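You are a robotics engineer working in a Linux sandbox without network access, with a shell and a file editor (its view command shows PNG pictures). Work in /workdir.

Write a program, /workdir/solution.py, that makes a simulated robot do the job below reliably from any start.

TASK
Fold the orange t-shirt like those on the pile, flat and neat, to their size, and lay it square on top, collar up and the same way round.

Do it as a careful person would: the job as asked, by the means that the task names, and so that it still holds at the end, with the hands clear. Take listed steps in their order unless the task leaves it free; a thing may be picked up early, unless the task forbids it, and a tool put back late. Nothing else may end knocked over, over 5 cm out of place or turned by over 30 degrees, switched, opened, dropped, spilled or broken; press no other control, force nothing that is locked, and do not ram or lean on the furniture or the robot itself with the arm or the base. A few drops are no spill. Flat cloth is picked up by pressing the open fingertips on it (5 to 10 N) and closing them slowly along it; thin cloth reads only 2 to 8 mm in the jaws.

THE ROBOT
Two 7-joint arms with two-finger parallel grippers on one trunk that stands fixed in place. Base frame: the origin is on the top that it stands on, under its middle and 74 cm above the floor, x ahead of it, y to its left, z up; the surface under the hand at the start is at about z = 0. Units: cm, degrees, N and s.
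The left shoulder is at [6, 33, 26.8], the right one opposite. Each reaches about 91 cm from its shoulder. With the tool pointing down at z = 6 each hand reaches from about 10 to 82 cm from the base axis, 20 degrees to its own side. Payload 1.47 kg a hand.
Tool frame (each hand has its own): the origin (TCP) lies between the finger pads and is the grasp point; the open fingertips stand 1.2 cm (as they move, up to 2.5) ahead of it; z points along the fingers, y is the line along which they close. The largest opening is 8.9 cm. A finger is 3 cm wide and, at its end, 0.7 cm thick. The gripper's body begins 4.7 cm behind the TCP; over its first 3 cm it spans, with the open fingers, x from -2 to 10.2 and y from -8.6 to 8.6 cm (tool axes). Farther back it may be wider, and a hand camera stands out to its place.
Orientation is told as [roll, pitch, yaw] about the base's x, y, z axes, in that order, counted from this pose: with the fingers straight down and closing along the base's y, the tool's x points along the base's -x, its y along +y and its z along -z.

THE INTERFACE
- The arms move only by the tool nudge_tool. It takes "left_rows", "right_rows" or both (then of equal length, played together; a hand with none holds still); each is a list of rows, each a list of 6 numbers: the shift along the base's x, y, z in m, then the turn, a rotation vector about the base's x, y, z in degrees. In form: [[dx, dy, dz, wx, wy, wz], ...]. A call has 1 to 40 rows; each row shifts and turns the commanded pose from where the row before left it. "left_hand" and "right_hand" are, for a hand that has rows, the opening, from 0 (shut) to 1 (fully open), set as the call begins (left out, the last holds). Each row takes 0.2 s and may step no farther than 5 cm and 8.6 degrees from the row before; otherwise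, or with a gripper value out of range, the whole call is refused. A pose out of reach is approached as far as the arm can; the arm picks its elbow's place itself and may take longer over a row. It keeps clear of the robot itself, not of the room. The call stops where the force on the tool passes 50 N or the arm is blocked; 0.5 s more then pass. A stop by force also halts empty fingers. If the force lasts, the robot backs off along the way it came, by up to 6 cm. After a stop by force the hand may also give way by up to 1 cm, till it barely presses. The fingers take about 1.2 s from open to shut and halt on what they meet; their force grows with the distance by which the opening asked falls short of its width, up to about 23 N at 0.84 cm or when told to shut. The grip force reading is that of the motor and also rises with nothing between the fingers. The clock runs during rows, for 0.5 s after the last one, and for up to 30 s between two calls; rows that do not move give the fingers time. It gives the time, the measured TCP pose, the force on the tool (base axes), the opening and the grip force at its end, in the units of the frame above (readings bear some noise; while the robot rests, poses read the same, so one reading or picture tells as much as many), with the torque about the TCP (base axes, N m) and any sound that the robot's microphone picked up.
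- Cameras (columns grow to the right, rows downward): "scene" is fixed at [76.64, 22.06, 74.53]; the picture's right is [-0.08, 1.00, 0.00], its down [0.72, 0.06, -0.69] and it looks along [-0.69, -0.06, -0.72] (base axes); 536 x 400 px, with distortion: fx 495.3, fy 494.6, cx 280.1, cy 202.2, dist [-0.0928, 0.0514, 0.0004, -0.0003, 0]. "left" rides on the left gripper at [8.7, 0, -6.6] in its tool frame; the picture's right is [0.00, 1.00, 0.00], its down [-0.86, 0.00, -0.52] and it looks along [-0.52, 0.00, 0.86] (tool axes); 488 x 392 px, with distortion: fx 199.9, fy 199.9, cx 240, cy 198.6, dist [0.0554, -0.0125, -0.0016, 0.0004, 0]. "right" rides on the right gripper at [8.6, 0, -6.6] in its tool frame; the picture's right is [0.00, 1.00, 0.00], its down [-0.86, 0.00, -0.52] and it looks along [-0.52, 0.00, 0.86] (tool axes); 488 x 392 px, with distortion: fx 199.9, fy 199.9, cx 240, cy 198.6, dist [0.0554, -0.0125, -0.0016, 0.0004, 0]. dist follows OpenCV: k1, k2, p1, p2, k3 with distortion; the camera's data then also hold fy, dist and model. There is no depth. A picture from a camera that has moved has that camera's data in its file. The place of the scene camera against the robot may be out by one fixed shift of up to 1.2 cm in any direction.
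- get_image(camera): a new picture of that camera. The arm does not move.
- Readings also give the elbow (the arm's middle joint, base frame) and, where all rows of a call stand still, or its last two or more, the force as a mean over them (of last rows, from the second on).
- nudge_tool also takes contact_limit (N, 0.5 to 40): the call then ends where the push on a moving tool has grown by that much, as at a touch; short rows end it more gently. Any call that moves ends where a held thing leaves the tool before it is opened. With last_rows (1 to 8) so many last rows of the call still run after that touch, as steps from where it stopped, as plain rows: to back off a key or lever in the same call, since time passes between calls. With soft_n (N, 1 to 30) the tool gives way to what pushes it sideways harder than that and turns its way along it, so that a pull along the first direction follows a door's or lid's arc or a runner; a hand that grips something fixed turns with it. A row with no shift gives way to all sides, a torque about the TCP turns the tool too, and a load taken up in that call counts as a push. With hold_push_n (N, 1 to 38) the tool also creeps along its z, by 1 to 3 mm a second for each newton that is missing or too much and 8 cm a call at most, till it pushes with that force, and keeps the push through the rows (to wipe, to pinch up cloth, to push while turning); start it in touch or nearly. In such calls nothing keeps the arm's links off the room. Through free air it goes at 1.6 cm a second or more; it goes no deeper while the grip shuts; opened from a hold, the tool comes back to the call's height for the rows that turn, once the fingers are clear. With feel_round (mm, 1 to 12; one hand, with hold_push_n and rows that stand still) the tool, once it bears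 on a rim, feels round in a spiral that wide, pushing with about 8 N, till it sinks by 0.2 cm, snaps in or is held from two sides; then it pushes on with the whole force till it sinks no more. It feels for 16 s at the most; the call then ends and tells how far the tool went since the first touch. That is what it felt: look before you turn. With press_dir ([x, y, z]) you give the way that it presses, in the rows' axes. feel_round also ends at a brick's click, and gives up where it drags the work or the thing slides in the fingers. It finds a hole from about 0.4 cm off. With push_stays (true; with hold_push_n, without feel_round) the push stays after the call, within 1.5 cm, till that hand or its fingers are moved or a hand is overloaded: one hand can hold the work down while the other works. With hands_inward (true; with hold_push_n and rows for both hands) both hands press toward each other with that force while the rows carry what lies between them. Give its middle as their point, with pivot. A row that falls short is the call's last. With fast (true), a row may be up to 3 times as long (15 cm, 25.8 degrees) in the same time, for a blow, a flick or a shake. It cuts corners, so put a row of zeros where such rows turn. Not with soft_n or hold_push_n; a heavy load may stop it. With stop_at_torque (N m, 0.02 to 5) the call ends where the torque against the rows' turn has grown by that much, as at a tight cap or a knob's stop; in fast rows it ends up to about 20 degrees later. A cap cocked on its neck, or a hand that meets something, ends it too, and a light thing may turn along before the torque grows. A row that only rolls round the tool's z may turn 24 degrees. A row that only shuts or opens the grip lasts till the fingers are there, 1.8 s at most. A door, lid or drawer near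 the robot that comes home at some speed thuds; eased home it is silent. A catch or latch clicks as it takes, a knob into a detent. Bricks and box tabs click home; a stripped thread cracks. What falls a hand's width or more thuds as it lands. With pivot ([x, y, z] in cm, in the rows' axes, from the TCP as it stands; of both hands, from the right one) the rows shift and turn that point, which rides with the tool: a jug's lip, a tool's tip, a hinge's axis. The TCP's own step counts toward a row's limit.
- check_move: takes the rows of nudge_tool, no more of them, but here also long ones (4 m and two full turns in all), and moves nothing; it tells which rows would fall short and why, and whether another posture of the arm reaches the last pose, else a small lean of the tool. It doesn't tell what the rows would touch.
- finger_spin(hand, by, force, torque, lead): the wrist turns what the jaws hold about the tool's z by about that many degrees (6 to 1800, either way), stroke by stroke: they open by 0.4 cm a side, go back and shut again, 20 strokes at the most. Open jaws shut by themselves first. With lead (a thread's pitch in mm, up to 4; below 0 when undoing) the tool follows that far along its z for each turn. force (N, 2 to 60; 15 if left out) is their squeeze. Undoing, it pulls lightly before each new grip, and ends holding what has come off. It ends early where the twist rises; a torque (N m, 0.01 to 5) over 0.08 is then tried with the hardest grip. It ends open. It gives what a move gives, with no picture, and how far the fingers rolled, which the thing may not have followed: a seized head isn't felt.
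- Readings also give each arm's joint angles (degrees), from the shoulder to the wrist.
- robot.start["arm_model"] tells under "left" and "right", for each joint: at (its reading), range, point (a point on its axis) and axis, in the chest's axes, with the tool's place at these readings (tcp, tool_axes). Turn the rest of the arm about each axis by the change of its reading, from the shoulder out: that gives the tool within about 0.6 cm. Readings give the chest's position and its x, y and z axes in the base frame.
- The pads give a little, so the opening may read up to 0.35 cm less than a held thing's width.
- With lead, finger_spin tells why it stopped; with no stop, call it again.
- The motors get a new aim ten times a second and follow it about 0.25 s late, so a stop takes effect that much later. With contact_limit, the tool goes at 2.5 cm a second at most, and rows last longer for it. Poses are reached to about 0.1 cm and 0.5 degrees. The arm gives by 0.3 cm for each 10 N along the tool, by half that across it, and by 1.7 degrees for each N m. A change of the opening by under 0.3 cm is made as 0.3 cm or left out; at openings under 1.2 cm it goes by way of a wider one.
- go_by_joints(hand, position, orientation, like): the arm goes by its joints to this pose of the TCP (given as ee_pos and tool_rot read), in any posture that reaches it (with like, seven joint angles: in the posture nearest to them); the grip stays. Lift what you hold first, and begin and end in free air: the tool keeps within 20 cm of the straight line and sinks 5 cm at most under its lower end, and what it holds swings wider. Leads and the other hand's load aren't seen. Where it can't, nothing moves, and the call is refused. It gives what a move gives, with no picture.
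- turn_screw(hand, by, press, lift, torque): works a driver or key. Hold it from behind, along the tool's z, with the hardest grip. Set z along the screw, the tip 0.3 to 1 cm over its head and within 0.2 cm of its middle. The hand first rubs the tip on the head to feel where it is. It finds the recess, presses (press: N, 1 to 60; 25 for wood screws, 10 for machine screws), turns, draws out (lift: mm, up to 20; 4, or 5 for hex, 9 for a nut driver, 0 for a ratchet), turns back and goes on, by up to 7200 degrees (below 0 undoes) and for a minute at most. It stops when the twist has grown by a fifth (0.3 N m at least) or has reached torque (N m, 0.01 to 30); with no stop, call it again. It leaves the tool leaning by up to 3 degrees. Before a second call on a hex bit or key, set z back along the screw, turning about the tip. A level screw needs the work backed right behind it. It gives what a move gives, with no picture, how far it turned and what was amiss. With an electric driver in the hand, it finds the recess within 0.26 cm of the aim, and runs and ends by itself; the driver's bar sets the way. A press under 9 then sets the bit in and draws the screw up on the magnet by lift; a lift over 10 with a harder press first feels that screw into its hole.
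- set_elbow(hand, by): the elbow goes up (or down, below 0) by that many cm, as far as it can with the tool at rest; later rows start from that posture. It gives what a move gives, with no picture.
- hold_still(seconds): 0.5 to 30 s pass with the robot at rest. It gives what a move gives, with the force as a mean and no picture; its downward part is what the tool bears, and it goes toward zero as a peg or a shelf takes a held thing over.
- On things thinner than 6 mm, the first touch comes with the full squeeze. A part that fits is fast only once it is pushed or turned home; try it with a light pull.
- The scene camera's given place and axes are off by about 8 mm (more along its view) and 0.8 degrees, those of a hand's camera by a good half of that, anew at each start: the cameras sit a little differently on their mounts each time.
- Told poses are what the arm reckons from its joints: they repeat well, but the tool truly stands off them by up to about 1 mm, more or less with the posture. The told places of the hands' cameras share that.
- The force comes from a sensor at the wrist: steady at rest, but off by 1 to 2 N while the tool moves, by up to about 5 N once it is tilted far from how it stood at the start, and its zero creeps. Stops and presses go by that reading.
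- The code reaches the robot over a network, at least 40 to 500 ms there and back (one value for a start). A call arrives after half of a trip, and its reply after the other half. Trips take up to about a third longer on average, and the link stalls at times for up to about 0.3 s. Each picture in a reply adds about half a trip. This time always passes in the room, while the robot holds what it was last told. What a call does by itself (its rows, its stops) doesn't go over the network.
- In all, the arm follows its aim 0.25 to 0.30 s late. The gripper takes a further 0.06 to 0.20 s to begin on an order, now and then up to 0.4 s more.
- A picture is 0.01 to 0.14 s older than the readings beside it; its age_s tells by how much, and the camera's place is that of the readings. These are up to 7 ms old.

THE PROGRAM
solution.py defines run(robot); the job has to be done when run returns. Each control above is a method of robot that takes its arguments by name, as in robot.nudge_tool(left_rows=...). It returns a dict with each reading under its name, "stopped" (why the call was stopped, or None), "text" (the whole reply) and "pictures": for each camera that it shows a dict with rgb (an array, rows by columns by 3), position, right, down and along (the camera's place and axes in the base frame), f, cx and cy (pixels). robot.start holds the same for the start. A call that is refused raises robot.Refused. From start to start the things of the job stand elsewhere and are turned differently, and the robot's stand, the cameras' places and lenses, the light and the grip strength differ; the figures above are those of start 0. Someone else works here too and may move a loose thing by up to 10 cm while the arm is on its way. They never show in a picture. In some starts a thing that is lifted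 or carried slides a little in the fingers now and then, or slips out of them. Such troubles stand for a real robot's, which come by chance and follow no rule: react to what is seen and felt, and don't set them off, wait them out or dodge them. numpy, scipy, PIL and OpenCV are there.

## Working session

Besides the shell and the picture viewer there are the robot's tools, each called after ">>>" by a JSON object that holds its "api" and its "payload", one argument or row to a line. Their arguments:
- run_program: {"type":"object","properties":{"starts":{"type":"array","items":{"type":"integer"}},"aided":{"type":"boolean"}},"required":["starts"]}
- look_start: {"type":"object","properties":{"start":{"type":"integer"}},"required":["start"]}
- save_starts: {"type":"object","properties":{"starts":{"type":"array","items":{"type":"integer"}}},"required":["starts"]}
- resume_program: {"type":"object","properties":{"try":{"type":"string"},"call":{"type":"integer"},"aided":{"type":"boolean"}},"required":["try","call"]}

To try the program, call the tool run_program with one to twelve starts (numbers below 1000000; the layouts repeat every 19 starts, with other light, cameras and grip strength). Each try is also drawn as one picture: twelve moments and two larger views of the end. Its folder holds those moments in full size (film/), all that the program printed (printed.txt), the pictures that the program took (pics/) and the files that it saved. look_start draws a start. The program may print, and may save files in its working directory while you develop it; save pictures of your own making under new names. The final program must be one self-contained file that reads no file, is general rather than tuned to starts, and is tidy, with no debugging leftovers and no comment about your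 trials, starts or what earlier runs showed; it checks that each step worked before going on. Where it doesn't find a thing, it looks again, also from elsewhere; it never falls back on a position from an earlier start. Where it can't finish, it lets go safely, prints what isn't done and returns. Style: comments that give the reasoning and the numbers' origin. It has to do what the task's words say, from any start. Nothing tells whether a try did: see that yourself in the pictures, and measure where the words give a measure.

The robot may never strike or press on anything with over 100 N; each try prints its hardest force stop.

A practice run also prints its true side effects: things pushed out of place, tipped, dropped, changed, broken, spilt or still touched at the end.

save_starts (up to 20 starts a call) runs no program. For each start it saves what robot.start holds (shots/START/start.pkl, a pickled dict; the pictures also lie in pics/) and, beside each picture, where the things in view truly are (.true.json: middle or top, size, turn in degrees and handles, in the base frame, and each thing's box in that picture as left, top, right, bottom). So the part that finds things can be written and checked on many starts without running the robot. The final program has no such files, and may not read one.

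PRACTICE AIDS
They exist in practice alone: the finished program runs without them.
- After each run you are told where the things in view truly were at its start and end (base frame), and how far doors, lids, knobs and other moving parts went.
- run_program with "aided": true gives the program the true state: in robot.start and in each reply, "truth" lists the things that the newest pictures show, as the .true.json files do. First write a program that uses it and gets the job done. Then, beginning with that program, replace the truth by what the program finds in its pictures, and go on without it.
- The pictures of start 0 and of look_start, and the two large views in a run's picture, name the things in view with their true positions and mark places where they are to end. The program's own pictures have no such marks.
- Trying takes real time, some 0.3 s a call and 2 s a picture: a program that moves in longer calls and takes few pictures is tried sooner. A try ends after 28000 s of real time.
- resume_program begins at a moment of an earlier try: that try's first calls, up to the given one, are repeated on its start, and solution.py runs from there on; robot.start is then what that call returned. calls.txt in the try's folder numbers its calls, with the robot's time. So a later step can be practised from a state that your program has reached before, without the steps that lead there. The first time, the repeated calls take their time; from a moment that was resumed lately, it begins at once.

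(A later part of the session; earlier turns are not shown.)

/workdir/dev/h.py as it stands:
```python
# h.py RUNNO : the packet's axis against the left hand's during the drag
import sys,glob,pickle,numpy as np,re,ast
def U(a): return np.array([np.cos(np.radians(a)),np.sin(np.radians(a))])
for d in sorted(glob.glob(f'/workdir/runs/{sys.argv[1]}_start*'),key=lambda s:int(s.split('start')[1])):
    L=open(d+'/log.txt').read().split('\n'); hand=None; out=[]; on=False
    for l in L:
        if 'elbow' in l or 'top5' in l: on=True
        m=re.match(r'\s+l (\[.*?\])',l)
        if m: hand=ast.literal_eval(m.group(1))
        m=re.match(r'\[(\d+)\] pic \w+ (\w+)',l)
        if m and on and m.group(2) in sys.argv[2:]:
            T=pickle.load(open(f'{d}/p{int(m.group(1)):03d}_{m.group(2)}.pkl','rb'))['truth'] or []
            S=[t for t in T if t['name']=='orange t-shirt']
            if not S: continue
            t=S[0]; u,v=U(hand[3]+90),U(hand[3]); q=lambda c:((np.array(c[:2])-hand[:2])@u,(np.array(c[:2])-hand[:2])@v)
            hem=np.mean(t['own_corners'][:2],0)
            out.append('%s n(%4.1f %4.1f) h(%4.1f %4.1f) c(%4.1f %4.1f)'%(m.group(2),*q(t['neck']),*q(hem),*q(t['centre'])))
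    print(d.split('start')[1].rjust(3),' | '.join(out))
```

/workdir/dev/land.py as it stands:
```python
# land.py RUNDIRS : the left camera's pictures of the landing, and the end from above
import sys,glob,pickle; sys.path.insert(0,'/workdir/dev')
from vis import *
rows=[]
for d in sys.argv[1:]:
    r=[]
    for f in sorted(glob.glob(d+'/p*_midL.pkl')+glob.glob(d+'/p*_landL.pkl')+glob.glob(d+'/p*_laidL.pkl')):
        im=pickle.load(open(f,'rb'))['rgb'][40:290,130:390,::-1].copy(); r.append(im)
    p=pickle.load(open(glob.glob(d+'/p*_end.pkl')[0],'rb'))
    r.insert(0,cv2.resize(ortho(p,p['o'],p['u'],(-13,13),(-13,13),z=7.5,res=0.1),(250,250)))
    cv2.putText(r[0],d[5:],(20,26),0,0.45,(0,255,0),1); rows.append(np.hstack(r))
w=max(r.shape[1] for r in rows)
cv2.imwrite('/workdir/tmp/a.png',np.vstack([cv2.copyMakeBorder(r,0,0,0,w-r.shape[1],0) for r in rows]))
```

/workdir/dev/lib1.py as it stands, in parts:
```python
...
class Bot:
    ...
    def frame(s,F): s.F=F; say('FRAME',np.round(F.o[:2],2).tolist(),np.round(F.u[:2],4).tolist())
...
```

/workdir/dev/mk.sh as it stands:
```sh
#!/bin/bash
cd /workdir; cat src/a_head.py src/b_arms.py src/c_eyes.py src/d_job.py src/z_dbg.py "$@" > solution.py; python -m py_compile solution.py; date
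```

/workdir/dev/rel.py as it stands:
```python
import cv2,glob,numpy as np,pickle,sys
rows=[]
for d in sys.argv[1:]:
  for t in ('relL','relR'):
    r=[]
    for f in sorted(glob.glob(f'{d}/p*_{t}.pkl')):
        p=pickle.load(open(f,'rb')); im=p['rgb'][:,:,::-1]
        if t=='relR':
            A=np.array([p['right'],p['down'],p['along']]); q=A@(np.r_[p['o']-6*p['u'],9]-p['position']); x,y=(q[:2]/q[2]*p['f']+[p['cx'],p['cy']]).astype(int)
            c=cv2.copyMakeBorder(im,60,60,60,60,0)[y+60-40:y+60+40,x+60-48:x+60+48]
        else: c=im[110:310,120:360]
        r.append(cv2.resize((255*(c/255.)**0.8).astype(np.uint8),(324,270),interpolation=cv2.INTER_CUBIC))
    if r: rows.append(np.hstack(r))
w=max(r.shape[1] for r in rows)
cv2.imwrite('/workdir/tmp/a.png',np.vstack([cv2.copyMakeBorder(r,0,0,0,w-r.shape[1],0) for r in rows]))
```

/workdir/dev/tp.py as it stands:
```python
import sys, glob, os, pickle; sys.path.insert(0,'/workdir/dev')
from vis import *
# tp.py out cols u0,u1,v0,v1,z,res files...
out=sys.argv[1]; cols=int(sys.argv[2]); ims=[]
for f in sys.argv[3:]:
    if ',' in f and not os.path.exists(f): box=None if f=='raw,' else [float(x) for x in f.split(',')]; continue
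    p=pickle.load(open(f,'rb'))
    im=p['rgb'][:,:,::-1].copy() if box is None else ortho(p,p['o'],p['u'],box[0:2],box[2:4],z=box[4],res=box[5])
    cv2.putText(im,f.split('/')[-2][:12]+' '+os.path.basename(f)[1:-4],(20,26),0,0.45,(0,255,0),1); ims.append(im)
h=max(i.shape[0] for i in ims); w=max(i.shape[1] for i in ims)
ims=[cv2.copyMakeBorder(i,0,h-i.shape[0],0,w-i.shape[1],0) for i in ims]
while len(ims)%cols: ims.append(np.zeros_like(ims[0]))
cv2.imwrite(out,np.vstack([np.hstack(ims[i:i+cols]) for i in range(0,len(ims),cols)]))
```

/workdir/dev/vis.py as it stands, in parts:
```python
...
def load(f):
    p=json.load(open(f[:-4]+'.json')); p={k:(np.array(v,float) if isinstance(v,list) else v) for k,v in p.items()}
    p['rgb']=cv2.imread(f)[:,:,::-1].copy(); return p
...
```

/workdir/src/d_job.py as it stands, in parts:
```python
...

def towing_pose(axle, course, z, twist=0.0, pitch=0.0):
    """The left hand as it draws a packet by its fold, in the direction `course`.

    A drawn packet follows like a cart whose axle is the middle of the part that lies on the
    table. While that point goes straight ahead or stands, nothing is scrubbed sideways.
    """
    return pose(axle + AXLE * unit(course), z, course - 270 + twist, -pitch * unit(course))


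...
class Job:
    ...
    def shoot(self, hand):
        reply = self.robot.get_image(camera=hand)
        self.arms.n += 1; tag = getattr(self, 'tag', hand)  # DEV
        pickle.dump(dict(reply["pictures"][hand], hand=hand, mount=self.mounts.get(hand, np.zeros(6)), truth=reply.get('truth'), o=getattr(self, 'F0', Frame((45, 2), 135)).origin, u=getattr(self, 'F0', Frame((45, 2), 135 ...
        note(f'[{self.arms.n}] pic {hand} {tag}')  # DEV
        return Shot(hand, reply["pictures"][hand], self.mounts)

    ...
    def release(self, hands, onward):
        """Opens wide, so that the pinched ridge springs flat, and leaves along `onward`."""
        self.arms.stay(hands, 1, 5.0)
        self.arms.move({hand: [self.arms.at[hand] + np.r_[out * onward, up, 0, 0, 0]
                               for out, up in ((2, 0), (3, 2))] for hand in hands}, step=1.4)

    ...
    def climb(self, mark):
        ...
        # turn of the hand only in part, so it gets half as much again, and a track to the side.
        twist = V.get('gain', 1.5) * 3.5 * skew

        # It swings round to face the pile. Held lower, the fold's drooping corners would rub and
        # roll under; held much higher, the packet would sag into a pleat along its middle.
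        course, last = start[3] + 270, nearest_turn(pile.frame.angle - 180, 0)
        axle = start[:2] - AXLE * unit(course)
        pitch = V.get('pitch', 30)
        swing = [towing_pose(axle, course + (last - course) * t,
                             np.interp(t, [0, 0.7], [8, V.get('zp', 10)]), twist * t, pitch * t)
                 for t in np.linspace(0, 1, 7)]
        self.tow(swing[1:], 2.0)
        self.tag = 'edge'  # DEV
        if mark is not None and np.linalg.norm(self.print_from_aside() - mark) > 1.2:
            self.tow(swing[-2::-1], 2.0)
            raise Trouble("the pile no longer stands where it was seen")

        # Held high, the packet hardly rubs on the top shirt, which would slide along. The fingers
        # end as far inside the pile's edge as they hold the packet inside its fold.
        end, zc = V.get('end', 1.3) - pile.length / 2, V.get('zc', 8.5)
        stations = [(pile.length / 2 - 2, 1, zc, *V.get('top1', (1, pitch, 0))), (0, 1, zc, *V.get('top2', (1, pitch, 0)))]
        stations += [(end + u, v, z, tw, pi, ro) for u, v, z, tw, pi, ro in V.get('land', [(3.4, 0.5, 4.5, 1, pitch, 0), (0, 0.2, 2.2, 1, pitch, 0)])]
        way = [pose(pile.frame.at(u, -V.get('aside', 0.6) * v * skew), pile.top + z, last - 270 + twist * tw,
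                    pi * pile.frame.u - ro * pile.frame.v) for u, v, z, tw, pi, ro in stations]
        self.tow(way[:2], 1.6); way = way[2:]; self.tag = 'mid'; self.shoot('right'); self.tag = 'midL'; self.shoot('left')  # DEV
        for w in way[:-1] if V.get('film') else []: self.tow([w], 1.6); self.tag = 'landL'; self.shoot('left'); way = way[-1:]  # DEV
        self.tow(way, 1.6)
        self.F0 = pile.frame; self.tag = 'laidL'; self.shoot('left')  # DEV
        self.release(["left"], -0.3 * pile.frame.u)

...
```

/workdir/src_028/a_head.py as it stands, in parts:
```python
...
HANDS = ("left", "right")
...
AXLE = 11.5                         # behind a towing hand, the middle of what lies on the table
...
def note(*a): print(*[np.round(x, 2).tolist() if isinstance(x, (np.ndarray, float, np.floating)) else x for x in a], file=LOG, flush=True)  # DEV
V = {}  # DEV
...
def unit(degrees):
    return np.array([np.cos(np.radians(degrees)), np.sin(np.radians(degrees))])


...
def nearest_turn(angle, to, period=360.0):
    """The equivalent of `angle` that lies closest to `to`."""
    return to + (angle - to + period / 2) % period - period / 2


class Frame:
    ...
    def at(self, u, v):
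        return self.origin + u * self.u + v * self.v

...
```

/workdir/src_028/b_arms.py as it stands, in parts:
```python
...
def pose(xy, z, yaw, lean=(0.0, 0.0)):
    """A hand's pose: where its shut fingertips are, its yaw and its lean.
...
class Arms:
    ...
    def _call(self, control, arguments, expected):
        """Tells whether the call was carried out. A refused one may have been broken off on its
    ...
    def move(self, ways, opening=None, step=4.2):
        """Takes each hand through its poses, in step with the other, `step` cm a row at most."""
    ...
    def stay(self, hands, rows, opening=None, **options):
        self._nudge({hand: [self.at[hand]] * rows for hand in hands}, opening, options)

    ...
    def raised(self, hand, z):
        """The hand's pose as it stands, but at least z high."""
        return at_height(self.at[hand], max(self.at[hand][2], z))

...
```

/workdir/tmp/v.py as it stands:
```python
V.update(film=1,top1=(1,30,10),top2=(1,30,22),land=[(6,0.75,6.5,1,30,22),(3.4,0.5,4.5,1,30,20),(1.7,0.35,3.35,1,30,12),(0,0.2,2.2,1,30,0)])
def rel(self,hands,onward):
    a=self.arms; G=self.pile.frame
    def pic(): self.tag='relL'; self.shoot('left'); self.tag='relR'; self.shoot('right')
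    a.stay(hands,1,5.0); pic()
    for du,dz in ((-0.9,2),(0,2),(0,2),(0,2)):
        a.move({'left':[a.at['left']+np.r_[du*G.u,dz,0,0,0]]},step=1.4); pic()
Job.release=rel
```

```bash
cd /workdir; python dev/rel.py runs/035_*; python dev/g.py 035 laidL relL end
```

```text
 214 laidL a 107 c ( -1.0  -0.5) neck (  8.6  -3.6) hem (  7.4  -5.7) (  9.1   2.1) cor (  6.3 -10.6) (  8.7   6.1) ( -9.6  -3.8) ( -8.0   7.7) top 9.9
 214 relL  a 107 c ( -2.1  -0.7) neck (  7.5  -4.1) hem (  6.2  -5.6) (  8.1   1.8) cor (  5.1 -11.1) (  7.9   5.7) (-11.9  -2.4) ( -8.9   8.2) top 10.1
 214 relL  a 107 c ( -3.1  -0.8) neck (  6.6  -4.1) hem (  5.3  -5.5) (  7.0   1.7) cor (  4.1 -11.3) (  7.2   4.9) (-12.9  -2.5) (-10.1   8.0) top 10.7
 214 relL  a 107 c ( -3.3  -0.9) neck (  6.4  -4.0) hem (  5.2  -5.4) (  6.8   1.9) cor (  3.9 -11.4) (  6.9   5.0) (-12.0  -4.1) (-10.5   7.7) top 11.8
 214 relL  a 107 c ( -3.4  -0.9) neck (  6.4  -4.0) hem (  5.2  -5.6) (  6.8   1.9) cor (  3.8 -11.4) (  6.8   5.0) (-12.1  -4.1) (-10.7   7.6) top 10.9
 214 relL  a 107 c ( -3.4  -0.9) neck (  6.4  -4.0) hem (  5.2  -5.6) (  6.8   1.9) cor (  3.8 -11.4) (  6.8   5.0) (-12.1  -4.1) (-10.7   7.6) top 10.9
 214 end   a 107 c ( -3.4  -0.9) neck (  6.4  -4.0) hem (  5.2  -5.6) (  6.8   1.9) cor (  3.8 -11.4) (  6.8   5.0) (-12.1  -4.1) (-10.7   7.6) top 10.9
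```

View /workdir/tmp/a.png

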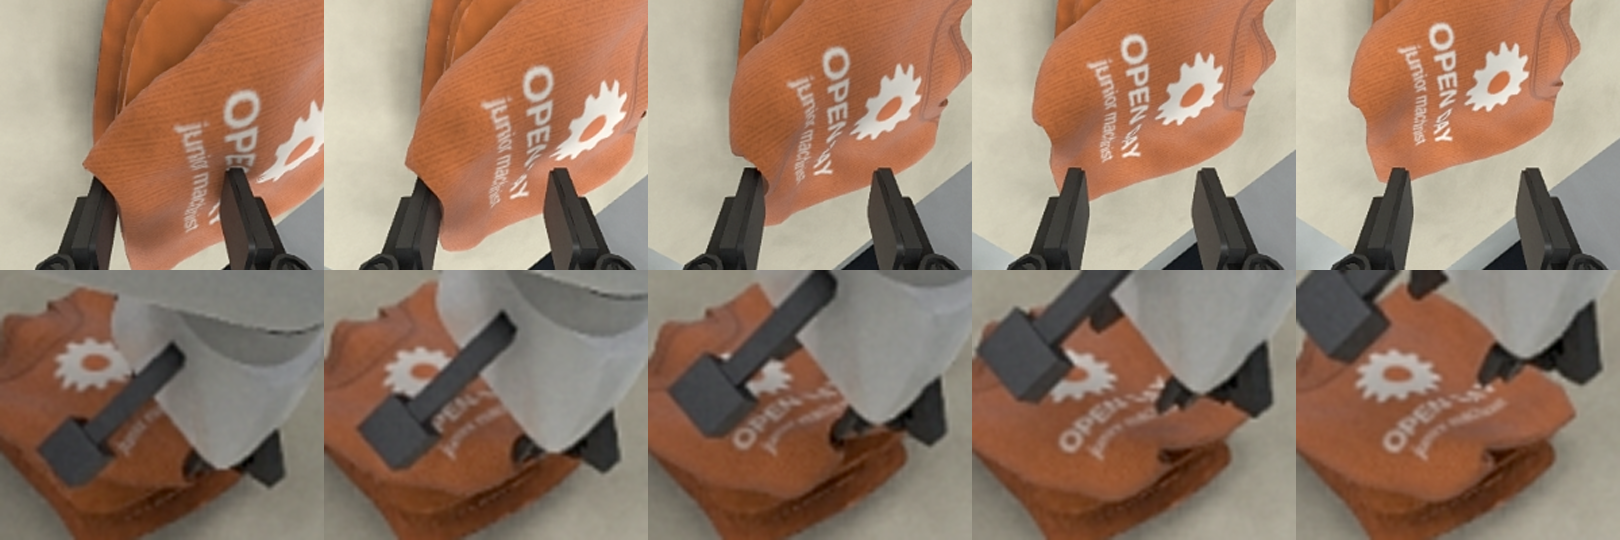

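```bash
cd /workdir; cat > tmp/r198.py <<'E'
def run(robot):
    job=Job(robot); a=job.arms
    for h in HANDS: a.at[h][3]=nearest_turn(a.at[h][3],-230)
    def pic(t): job.tag='relL'; job.shoot('left'); note(t)
    a.stay(HANDS,1,5.0)
    v=unit(133.64-90); u=unit(133.64)
    a.move({hand: [a.at[hand] + np.r_[out * v, up, 0, 0, 0] for out, up in ((2, 0), (3, 2))] for hand in HANDS}, step=1.4)
    a.move({'left':[a.raised('left',7)]}); pic('up'); p=a.at['left'].copy()
    a.move({'left':[p+[0,0,0,40,0,0],p+[0,0,0,-25,0,0],p]}); pic('spin')
    z=[0]*6
    def fast(*rows): a._call(robot.nudge_tool,dict(left_rows=[list(map(float,r)) for r in rows],fast=True),dict(a.at))
    fast([0,0,.05,0,0,0],[0,0,-.05,0,0,0],[0,0,.05,0,0,0],[0,0,-.05,0,0,0],z); pic('updown')
    w=np.r_[0.06*u,0,0,0,0]; fast(w,-w,w,-w,z); pic('along')
    a.stay(['left'],1,0.0); a.stay(['left'],1,5.0); pic('shut')
    a.move({'left':[p+np.r_[0,0,0,0,25*v],p+np.r_[0,0,0,0,-15*v],p]}); pic('tilt')
E
dev/mk.sh tmp/r198.py
```

```text
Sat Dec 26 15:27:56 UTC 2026
```

>>> {"api": "resume_program", "payload": {
  "try": "028_start198",
  "call": 53,
  "aided": true
}}

```text
start 198: the program ran to its end; ended at 131 s after 15 calls; force stops 0; side effects: none; picture: runs/036_start198/film.png
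truly, at the start (base frame, cm): orange t-shirt middle [34.3, 15.1, 0.2], its own corners (two of the hem, then the upper outer ends) [[59.2, 10.4, 0.2], [37.2, -10.1, 0.3], [10.5, 6.8, 0.3], [44.2, 38.2, 0.3]], the middle of its top edge [22.0, 28.3, 0.2], 100% lying open; folded orange t-shirt middle [65.7, 46.2, 5.1], turned 35.0 degrees; folded orange t-shirt middle [65.5, 46.8, 3.0], turned 37.0 degrees; folded orange t-shirt middle [65.5, 45.9, 1.0], turned 34.0 degrees
truly, at the end (base frame, cm): orange t-shirt middle [35.2, 15.0, 0.7], its own corners (two of the hem, then the upper outer ends) [[51.3, 2.9, 1.1], [46.9, -0.9, 1.5], [31.2, 25.7, 1.6], [26.8, 18.2, 1.2]], the middle of its top edge [22.7, 27.9, 0.2], 55% lying open; folded orange t-shirt middle [65.7, 46.2, 5.1], turned 35.0 degrees
```

```bash
cd /workdir; python dev/tp.py tmp/a.png 3 raw, runs/036_*/p*relL.pkl
```

```text
(no output)
```

View /workdir/tmp/a.png

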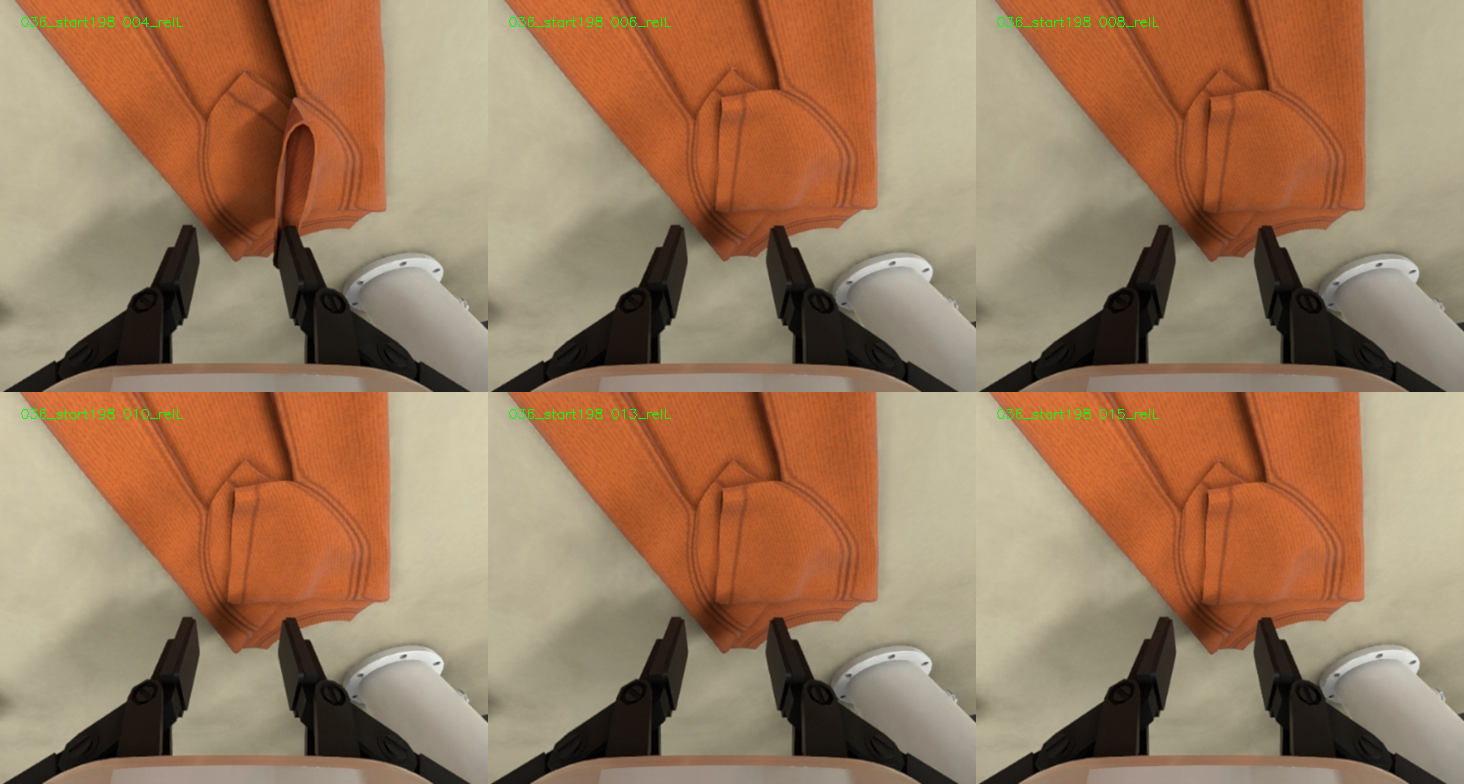

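```bash
cd /workdir; cat > tmp/r198.py <<'E'
def run(robot):
    job=Job(robot); a=job.arms
    for h in HANDS: a.at[h][3]=nearest_turn(a.at[h][3],-230)
    def pic(t): job.tag='relL'; job.shoot('left'); note(t)
    a.stay(HANDS,1,5.0)
    v=unit(133.64-90); u=unit(133.64)
    a.move({hand: [a.at[hand] + np.r_[out * v, up, 0, 0, 0] for out, up in ((2, 0), (3, 2))] for hand in HANDS}, step=1.4)
    a.move({'left':[a.raised('left',7)]}); p=a.at['left'].copy()
    a.stay(['left'],25); pic('wait')
    for t in (-15,15,-28,28,40):
        a.move({'left':[p+[0,0,0,t,0,0]]}); pic(t)
E
dev/mk.sh tmp/r198.py
```

```text
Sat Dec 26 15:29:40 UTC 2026
```

>>> {"api": "resume_program", "payload": {
  "try": "028_start198",
  "call": 53,
  "aided": true
}}

```text
start 198: the program ran to its end; ended at 130 s after 15 calls; force stops 0; side effects: none; picture: runs/037_start198/film.png
truly, at the start (base frame, cm): orange t-shirt middle [34.3, 15.1, 0.2], its own corners (two of the hem, then the upper outer ends) [[59.2, 10.4, 0.2], [37.2, -10.1, 0.3], [10.5, 6.8, 0.3], [44.2, 38.2, 0.3]], the middle of its top edge [22.0, 28.3, 0.2], 100% lying open; folded orange t-shirt middle [65.7, 46.2, 5.1], turned 35.0 degrees; folded orange t-shirt middle [65.5, 46.8, 3.0], turned 37.0 degrees; folded orange t-shirt middle [65.5, 45.9, 1.0], turned 34.0 degrees
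truly, at the end (base frame, cm): orange t-shirt middle [35.2, 15.1, 0.7], its own corners (two of the hem, then the upper outer ends) [[51.3, 2.9, 1.1], [47.6, 0.2, 1.5], [31.4, 26.1, 1.5], [26.9, 18.2, 1.2]], the middle of its top edge [22.7, 27.9, 0.2], 54% lying open; folded orange t-shirt middle [65.7, 46.2, 5.1], turned 35.0 degrees
```

```bash
cd /workdir; python dev/rel.py runs/037_*
```

```text
(no output)
```

View /workdir/tmp/a.png

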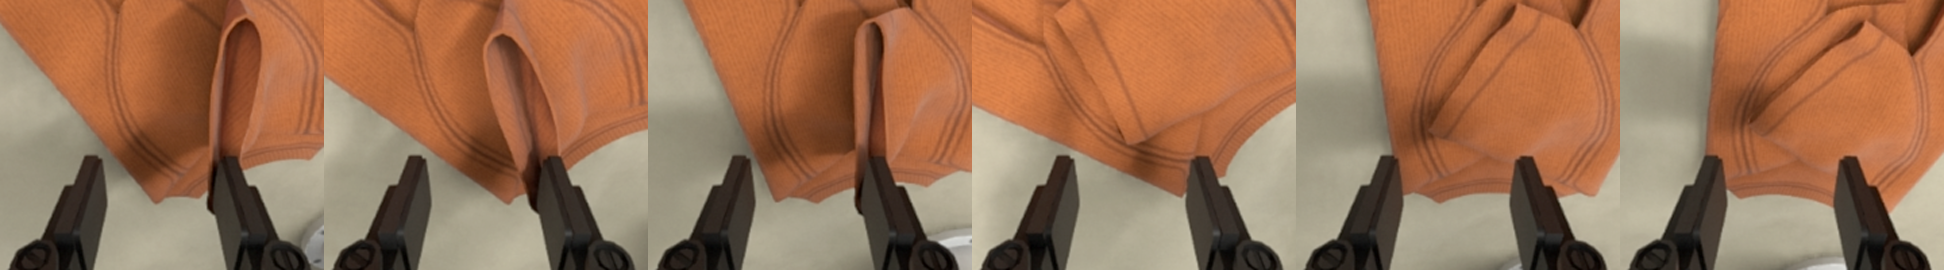

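```bash
cd /workdir; python dev/h.py 028 wayL edgeL midL laidL; python dev/h.py 027 wayL edgeL midL laidL;  python - <<'E'
import cv2,glob,numpy as np,pickle
rows=[]
for t,box in (('wayL',(150,60,470,310)),('edgeL',(100,80,340,290))):
  for ss in ((214,220,221,211,216,205),(210,213,190,199,223,223)):
    r=[]
    for s in ss:
        p=pickle.load(open(sorted(glob.glob(f'runs/028_start{s}/p*_{t}.pkl'))[-1],'rb')); im=p['rgb'][:,:,::-1]
        c=im[box[1]:box[3],box[0]:box[2]]
        c=cv2.resize(c,(312,260),interpolation=cv2.INTER_CUBIC); cv2.putText(c,f'{s} {t}',(5,15),0,0.5,(0,255,0),1); r.append(c)
    rows.append(np.hstack(r))
cv2.imwrite('tmp/a.png',np.vstack(rows))
E
```

```text
190 wayL n(15.0  2.7) h(12.4  1.6) c( 5.0  0.8) | edgeL n(12.2  4.0) h( 9.4  2.9) c( 3.2  1.6) | midL n(12.8  2.7) h(12.1  1.9) c( 5.8  1.0) | laidL n(17.8  2.9) h(16.1  1.8) c( 7.6  1.0)
198 
199 wayL n(13.8  1.2) h(13.6  1.7) c( 4.9  0.4) | edgeL n(11.8  2.6) h(10.3  3.6) c( 3.4  2.3) | midL n(13.3  3.1) h(12.4  3.2) c( 5.6  1.4) | laidL n(16.3  2.7) h(17.0  3.4) c( 7.3  1.4)
205 wayL n(14.5  2.3) h(13.2  1.6) c( 5.0  0.7) | edgeL n(11.9  4.2) h(10.1  4.2) c( 3.2  2.7) | midL n(12.1  3.7) h(11.7  3.5) c( 5.3  1.5) | laidL n(16.9  4.1) h(16.2  3.9) c( 7.2  1.6)
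210 wayL n(14.5  2.3) h(12.5  1.9) c( 5.0  0.6) | edgeL n(12.4  4.6) h( 9.3  4.9) c( 3.3  2.7) | midL n(12.5  3.7) h(11.8  3.7) c( 5.7  1.5) | laidL n(17.6  3.4) h(16.3  3.3) c( 7.6  1.3)
211 wayL n(14.8  2.4) h(12.9  1.4) c( 5.1  0.7) | edgeL n(12.8  4.0) h( 9.9  3.9) c( 3.6  2.8) | midL n(13.3  3.1) h(12.5  2.7) c( 6.1  1.5) | laidL n(17.6  3.1) h(16.8  2.6) c( 7.8  1.6)
213 wayL n(14.2  0.7) h(12.3  1.5) c( 4.6  0.3) | edgeL n(11.7  1.4) h( 9.2  3.3) c( 3.2  1.9) | midL n(13.9  2.0) h(12.9  2.0) c( 5.6  0.7) | laidL n(17.0  1.9) h(16.4  1.9) c( 7.2  0.7)
214 wayL n(15.1  1.5) h(13.1  1.5) c( 5.1  0.4) | edgeL n(12.8  2.6) h( 9.8  4.0) c( 3.6  2.7) | midL n(14.3  1.5) h(13.2  2.5) c( 5.9  1.3) | laidL n(17.5  1.0) h(16.6  2.2) c( 7.5  1.1)
216 wayL n(14.4  2.2) h(11.8  1.6) c( 4.7  0.6) | edgeL n(12.2  4.3) h( 8.7  4.7) c( 3.0  2.9) | midL n(14.6  4.9) h(12.0  3.2) c( 5.8  1.7) | laidL n(17.4  4.6) h(16.1  3.2) c( 7.6  1.7)
220 wayL n(14.7  1.2) h(12.3  0.4) c( 4.8  0.1) | edgeL n(12.5  2.7) h( 9.0  3.3) c( 3.2  2.3) | midL n(13.5  2.4) h(13.0  1.6) c( 5.8  1.3) | laidL n(17.4  1.9) h(16.2  1.1) c( 7.4  1.1)
221 wayL n(14.6  1.5) h(11.1  1.2) c( 4.5  0.3) | edgeL n(12.1  4.0) h( 7.6  4.5) c( 2.7  2.6) | midL n(14.2  4.6) h(12.3  2.2) c( 5.2  1.6) | laidL n(16.7  3.1) h(14.7  1.3) c( 6.8  1.3)
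223 wayL n(15.2 -0.8) h(13.2  0.9) c( 5.4  0.1) | edgeL n(11.9 -0.5) h(10.3  2.3) c( 3.7  1.9) | midL n(13.3  0.3) h(12.3  1.7) c( 6.1  0.5) | laidL n(18.0  0.6) h(16.9  2.1) c( 7.9  0.6)
190 wayL n(14.6  3.5) h(11.2  2.6) c( 4.7  1.2) | edgeL n(12.5  4.3) h( 8.3  4.6) c( 3.3  2.5) | midL n(13.1  4.3) h(11.5  2.8) c( 5.4  1.5) | laidL n(17.5  4.1) h(15.3  2.6) c( 7.1  1.4)
193 wayL n(14.6  0.6) h(13.3  1.0) c( 5.2  0.3) | edgeL n(11.9  1.8) h(10.3  3.2) c( 3.6  2.4) | midL n(12.3  2.2) h(12.0  2.5) c( 5.7  1.1) | laidL n(17.3  2.3) h(16.6  2.8) c( 7.6  1.1)
194 wayL n(14.4  1.4) h(11.6  0.2) c( 4.4  0.0) | edgeL n(12.5  1.4) h( 8.4  2.3) c( 3.0  1.8) | midL n(14.2  0.1) h(12.5 -0.5) c( 5.4  0.4) | laidL n(17.1 -0.2) h(15.2 -0.5) c( 6.9  0.4)
196 wayL n(14.2  1.6) h(12.9  1.6) c( 4.8  0.6) | edgeL n(11.7  3.3) h(10.1  3.2) c( 3.2  1.3) | midL n(12.1  2.1) h(12.2  2.1) c( 5.7  0.9) | laidL n(17.3  2.4) h(16.7  2.3) c( 7.5  0.9)
197 wayL n(15.6  0.2) h(13.4  0.8) c( 5.6  0.1) | edgeL n(12.6  0.5) h(10.1  2.5) c( 4.0  2.2) | midL n(14.9  1.5) h(12.9  1.7) c( 6.4  0.7) | laidL n(18.0  1.2) h(16.8  1.7) c( 8.0  0.8)
198 wayL n(15.4  3.1) h(12.4  1.3) c( 5.3  1.1) | edgeL n(12.0  5.4) h( 9.1  3.2) c( 3.1  1.9) | midL n(12.5  4.9) h(12.1  1.8) c( 5.8  1.5) | laidL n(17.4  5.2) h(16.0  2.1) c( 7.5  1.8)
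199 wayL n(14.1  2.5) h(11.7  1.9) c( 4.5  0.9) | edgeL n(11.7  4.6) h( 8.6  4.7) c( 2.8  3.0) | midL n(11.5  4.0) h(11.9  3.3) c( 5.5  1.8) | laidL n(16.8  4.6) h(15.6  3.7) c( 7.2  2.1)
200 wayL n(15.6  0.4) h(12.2  1.1) c( 5.3  0.2) | edgeL n(12.3  0.2) h( 9.2  3.0) c( 3.6  2.2) | midL n(12.7  1.0) h(11.6  1.4) c( 5.8  0.5) | laidL n(18.5  1.4) h(15.9  1.6) c( 7.8  0.8)
202 wayL n(15.1  0.8) h(13.0  0.7) c( 5.1  0.1) | edgeL n(12.4  0.9) h(10.1  2.3) c( 3.6  2.1) | midL n(14.4  1.1) h(13.0  1.8) c( 5.8  0.7) | laidL n(17.5  0.8) h(16.5  1.5) c( 7.4  0.8)
203 wayL n(14.6 -0.0) h(13.6  0.0) c( 5.2 -0.2) | edgeL n(11.8  0.7) h(10.5  1.3) c( 3.5  1.2) | midL n(12.4  0.9) h(12.3  0.9) c( 5.5  0.1) | laidL n(17.3  1.0) h(16.9  1.0) c( 7.4  0.3)
205 wayL n(15.0  2.7) h(12.2  3.8) c( 5.2  0.9) | edgeL n(12.0  4.9) h( 8.6  5.7) c( 3.3  1.6) | midL n(12.4  4.6) h(11.1  4.1) c( 5.6  1.4) | laidL n(17.1  5.0) h(15.6  4.7) c( 7.4  1.6)
207 wayL n(13.9  0.8) h(13.2  2.2) c( 4.8  0.7) | edgeL n(11.5  2.3) h(10.3  4.3) c( 3.3  2.7) | midL n(12.5  2.4) h(12.0  3.2) c( 5.5  1.4) | laidL n(16.9  2.6) h(16.8  3.7) c( 7.2  1.4)
```

View /workdir/tmp/a.png

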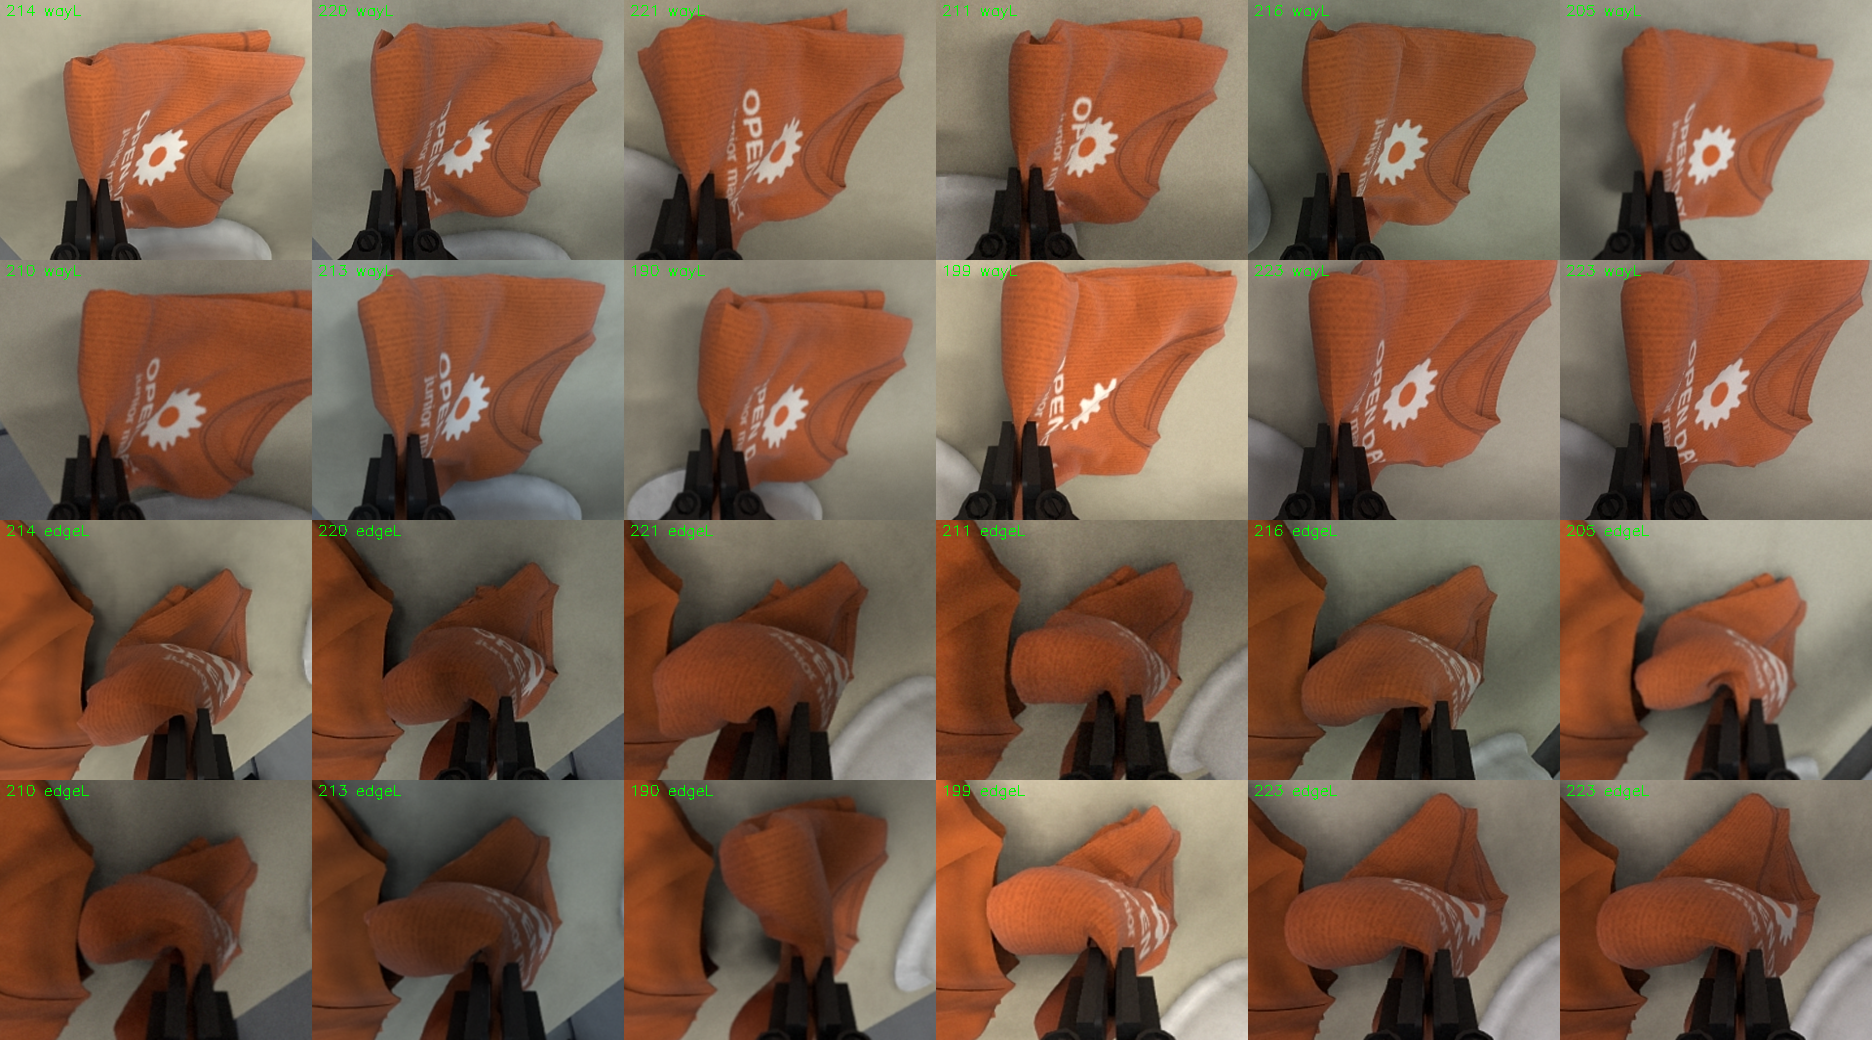

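```bash
cd /workdir; python - <<'E'
s=open('src/d_job.py').read()
s=s.replace("twist * t, pitch * t)","twist * t, V.get('sp', pitch) * t)")
s=s.replace("        self.tag = 'edge'  # DEV\n","        self.tag = 'edgeL'; self.shoot('left'); self.tag = 'edge'  # DEV\n")
s=s.replace('''self.release(["left"], -0.3 * pile.frame.u)''','''self.release(["left"], V.get('onward', 0) * pile.frame.u)''')
open('src/d_job.py','w').write(s)
s=open('dev/land.py').read()
s=s.replace("glob.glob(d+'/p*_midL.pkl')","glob.glob(d+'/p*_edgeL.pkl')+glob.glob(d+'/p*_midL.pkl')")
open('dev/land.py','w').write(s)
E
cat > dev/v.sh <<'E'
#!/bin/bash
cd /workdir; echo "V.update($1)" > tmp/v.py; dev/mk.sh tmp/res.py tmp/v.py
E
chmod +x dev/v.sh; dev/v.sh "film=1,sp=0,zp=9,top1=(1,15,0)"
```

```text
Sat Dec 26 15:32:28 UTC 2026
```

>>> {"api": "resume_program", "payload": {
  "try": "028_start214",
  "call": 120,
  "aided": true
}}

```text
start 214: the program ran to its end; ended at 230 s after 14 calls; force stops 0; side effects: none; picture: runs/038_start214/film.png
truly, at the start (base frame, cm): orange t-shirt middle [33.1, 20.1, 0.2], its own corners (two of the hem, then the upper outer ends) [[58.2, 16.2, 0.2], [36.9, -5.1, 0.3], [9.7, 11.0, 0.3], [42.3, 43.5, 0.3]], the middle of its top edge [20.4, 32.8, 0.2], 100% lying open; folded orange t-shirt middle [61.8, 43.8, 5.1], turned 17.0 degrees; folded orange t-shirt middle [62.2, 44.2, 3.0], turned 18.0 degrees; folded orange t-shirt middle [61.9, 43.3, 1.0], turned 16.0 degrees
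truly, at the end (base frame, cm): orange t-shirt middle [62.0, 43.0, 7.6], its own corners (two of the hem, then the upper outer ends) [[55.2, 49.8, 8.1], [63.3, 53.4, 6.8], [57.4, 43.6, 8.2], [64.9, 46.9, 7.5]], the middle of its top edge [57.7, 51.9, 6.4], 27% lying open; folded orange t-shirt middle [61.9, 43.8, 5.1], turned 17.0 degrees; folded orange t-shirt middle [62.2, 44.2, 3.0], turned 18.0 degrees; folded orange t-shirt middle [61.9, 43.3, 1.0], turned 16.0 degrees
```

>>> {"api": "resume_program", "payload": {
  "try": "028_start221",
  "call": 120,
  "aided": true
}}

```text
start 221: the program ran to its end; ended at 214 s after 14 calls; force stops 0; side effects: none; picture: runs/039_start221/film.png
truly, at the start (base frame, cm): orange t-shirt middle [33.0, 12.6, 0.2], its own corners (two of the hem, then the upper outer ends) [[58.2, 8.6, 0.2], [36.7, -12.5, 0.3], [9.5, 3.7, 0.3], [42.3, 36.0, 0.3]], the middle of its top edge [20.4, 25.5, 0.2], 100% lying open; folded orange t-shirt middle [65.0, 47.5, 5.1], turned 55.0 degrees; folded orange t-shirt middle [64.4, 47.7, 3.0], turned 57.0 degrees; folded orange t-shirt middle [64.5, 46.9, 1.0], turned 54.0 degrees
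truly, at the end (base frame, cm): orange t-shirt middle [66.2, 47.0, 7.8], its own corners (two of the hem, then the upper outer ends) [[57.5, 48.5, 7.6], [60.5, 52.8, 7.1], [63.5, 44.7, 8.4], [66.5, 50.6, 8.0]], the middle of its top edge [57.7, 53.1, 6.8], 27% lying open; folded orange t-shirt middle [65.0, 47.5, 5.1], turned 55.0 degrees; folded orange t-shirt middle [64.4, 47.7, 3.0], turned 57.0 degrees; folded orange t-shirt middle [64.5, 46.9, 1.0], turned 54.0 degrees
```

```bash
cd /workdir; dev/v.sh "film=1,sp=-20,zp=10,top1=(1,-10,0),top2=(1,10,0),land=[(3.4,0.5,4.5,1,25,0),(0,0.2,2.2,1,30,0)]"
```

```text
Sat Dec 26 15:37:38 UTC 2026
```

>>> {"api": "resume_program", "payload": {
  "try": "028_start214",
  "call": 120,
  "aided": true
}}

```text
start 214: the program ran to its end; ended at 231 s after 14 calls; force stops 0; side effects: none; picture: runs/040_start214/film.png
truly, at the start (base frame, cm): orange t-shirt middle [33.1, 20.1, 0.2], its own corners (two of the hem, then the upper outer ends) [[58.2, 16.2, 0.2], [36.9, -5.1, 0.3], [9.7, 11.0, 0.3], [42.3, 43.5, 0.3]], the middle of its top edge [20.4, 32.8, 0.2], 100% lying open; folded orange t-shirt middle [61.8, 43.8, 5.1], turned 17.0 degrees; folded orange t-shirt middle [62.2, 44.2, 3.0], turned 18.0 degrees; folded orange t-shirt middle [61.9, 43.3, 1.0], turned 16.0 degrees
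truly, at the end (base frame, cm): orange t-shirt middle [62.0, 43.0, 7.7], its own corners (two of the hem, then the upper outer ends) [[55.6, 50.1, 7.7], [63.1, 53.3, 6.8], [57.3, 43.6, 8.6], [64.9, 46.8, 7.5]], the middle of its top edge [58.6, 52.6, 8.0], 26% lying open; folded orange t-shirt middle [61.9, 43.8, 5.1], turned 17.0 degrees; folded orange t-shirt middle [62.2, 44.2, 3.0], turned 18.0 degrees; folded orange t-shirt middle [61.9, 43.3, 1.0], turned 16.0 degrees
```

>>> {"api": "resume_program", "payload": {
  "try": "028_start221",
  "call": 120,
  "aided": true
}}

```text
start 221: the program ran to its end; ended at 215 s after 14 calls; force stops 0; side effects: none; picture: runs/041_start221/film.png
truly, at the start (base frame, cm): orange t-shirt middle [33.0, 12.6, 0.2], its own corners (two of the hem, then the upper outer ends) [[58.2, 8.6, 0.2], [36.7, -12.5, 0.3], [9.5, 3.7, 0.3], [42.3, 36.0, 0.3]], the middle of its top edge [20.4, 25.5, 0.2], 100% lying open; folded orange t-shirt middle [65.0, 47.5, 5.1], turned 55.0 degrees; folded orange t-shirt middle [64.4, 47.7, 3.0], turned 57.0 degrees; folded orange t-shirt middle [64.5, 46.9, 1.0], turned 54.0 degrees
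truly, at the end (base frame, cm): orange t-shirt middle [66.1, 46.9, 7.7], its own corners (two of the hem, then the upper outer ends) [[57.2, 47.7, 7.2], [60.7, 53.2, 7.0], [63.3, 44.4, 8.2], [66.1, 50.6, 8.1]], the middle of its top edge [57.4, 53.1, 7.2], 27% lying open; folded orange t-shirt middle [65.0, 47.5, 5.1], turned 55.0 degrees; folded orange t-shirt middle [64.4, 47.7, 3.0], turned 57.0 degrees; folded orange t-shirt middle [64.5, 46.9, 1.0], turned 54.0 degrees
```

```bash
cd /workdir; python dev/land.py runs/038_* runs/039_* runs/040_* runs/041_*; python dev/tuck.py '0[34]?' | tail -5
```

```text
038 0.00:13.4/16.9
039 0.00:13.2/17.5
040 0.00:13.7/16.8
041 0.00:14.2/17.3
moved after laying [('032', '214', np.float64(3.0)), ('035', '214', np.float64(2.4))] 10
```

View /workdir/tmp/a.png

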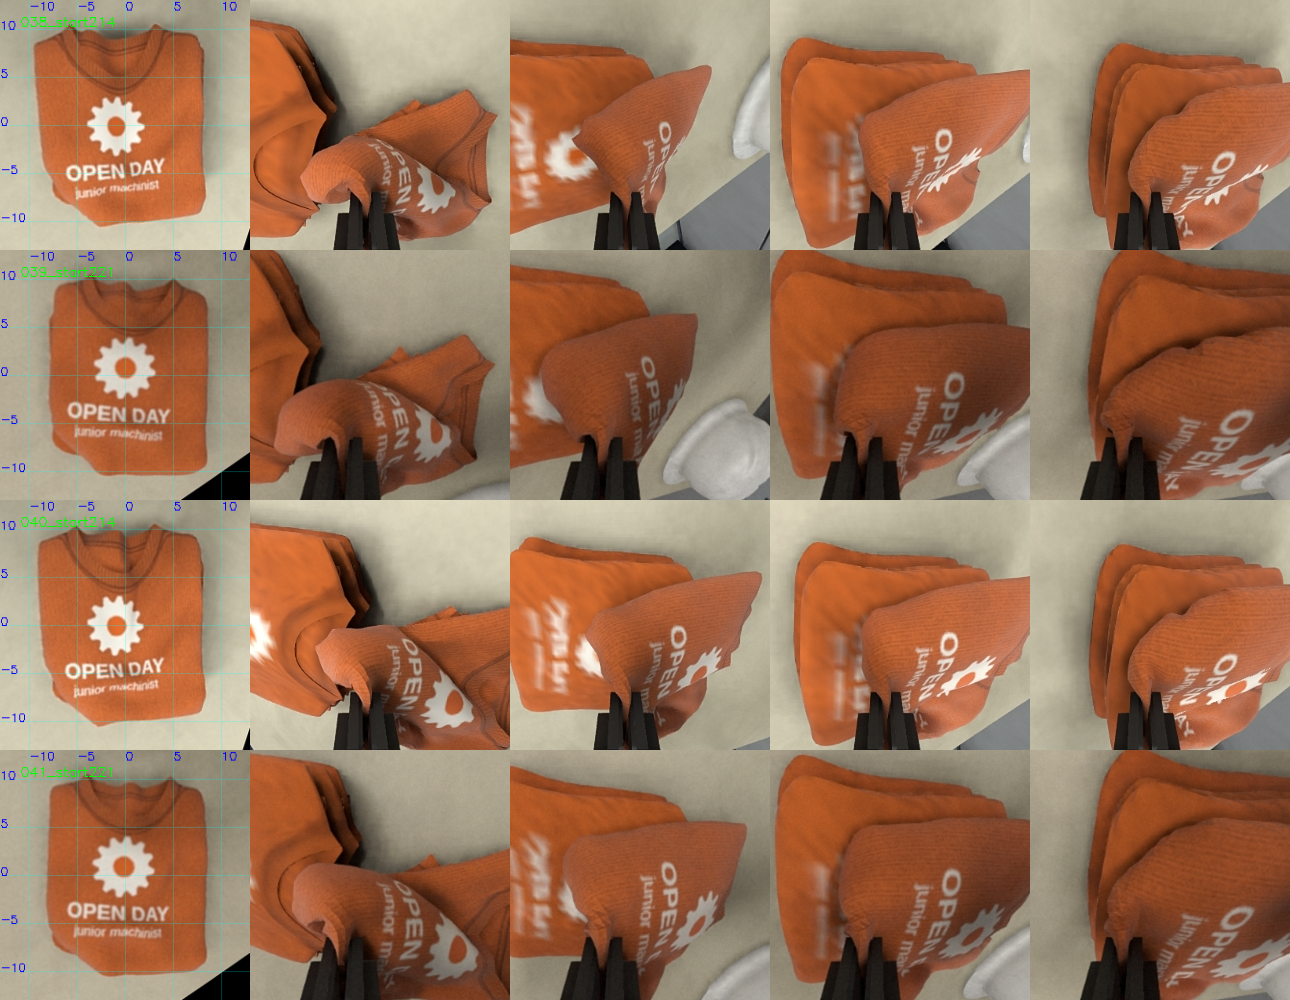

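```bash
cd /workdir; python - <<'E'
s=open('src/d_job.py').read()
s=s.replace('''        swing = [towing_pose(axle, course + (last - course) * t,
                             np.interp(t, [0, 0.7], [8, V.get('zp', 10)]), twist * t, V.get('sp', pitch) * t)
                 for t in np.linspace(0, 1, 7)]
''','''        swing = [towing_pose(axle, course + (last - course) * t,
                             np.interp(t, [0, V.get('tz', 0.7)], [8, V.get('zp', 10)]), twist * t, V.get('sp', pitch) * t, np.interp(t, [0, V.get('tz', 0.7)], [AXLE, V.get('R', AXLE)]))
                 for t in np.linspace(0, 1, 7)]
        if V.get('pre'): swing.append(pose(axle + AXLE * unit(last), V['pre'], last - 270 + twist, -V.get('sp', pitch) * unit(last)))
''')
s=s.replace("twist=0.0, pitch=0.0):","twist=0.0, pitch=0.0, radius=AXLE):").replace("pose(axle + AXLE * unit(course), z,","pose(axle + radius * unit(course), z,")
open('src/d_job.py','w').write(s)
E
dev/v.sh "film=1,R=8,tz=0.17,zp=10"
```

```text
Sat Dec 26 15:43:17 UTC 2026
```

>>> {"api": "resume_program", "payload": {
  "try": "028_start214",
  "call": 120,
  "aided": true
}}

```text
start 214: the program ran to its end; ended at 231 s after 15 calls; force stops 0; side effects: none; picture: runs/042_start214/film.png
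truly, at the start (base frame, cm): orange t-shirt middle [33.1, 20.1, 0.2], its own corners (two of the hem, then the upper outer ends) [[58.2, 16.2, 0.2], [36.9, -5.1, 0.3], [9.7, 11.0, 0.3], [42.3, 43.5, 0.3]], the middle of its top edge [20.4, 32.8, 0.2], 100% lying open; folded orange t-shirt middle [61.8, 43.8, 5.1], turned 17.0 degrees; folded orange t-shirt middle [62.2, 44.2, 3.0], turned 18.0 degrees; folded orange t-shirt middle [61.9, 43.3, 1.0], turned 16.0 degrees
truly, at the end (base frame, cm): orange t-shirt middle [61.7, 42.8, 7.2], its own corners (two of the hem, then the upper outer ends) [[55.1, 49.8, 6.9], [63.6, 53.5, 6.7], [57.0, 43.5, 7.0], [64.9, 46.9, 7.6]], the middle of its top edge [58.5, 52.4, 6.3], 29% lying open; folded orange t-shirt middle [61.8, 43.8, 5.1], turned 17.0 degrees; folded orange t-shirt middle [62.2, 44.2, 3.0], turned 18.0 degrees; folded orange t-shirt middle [61.9, 43.3, 1.0], turned 16.0 degrees
```

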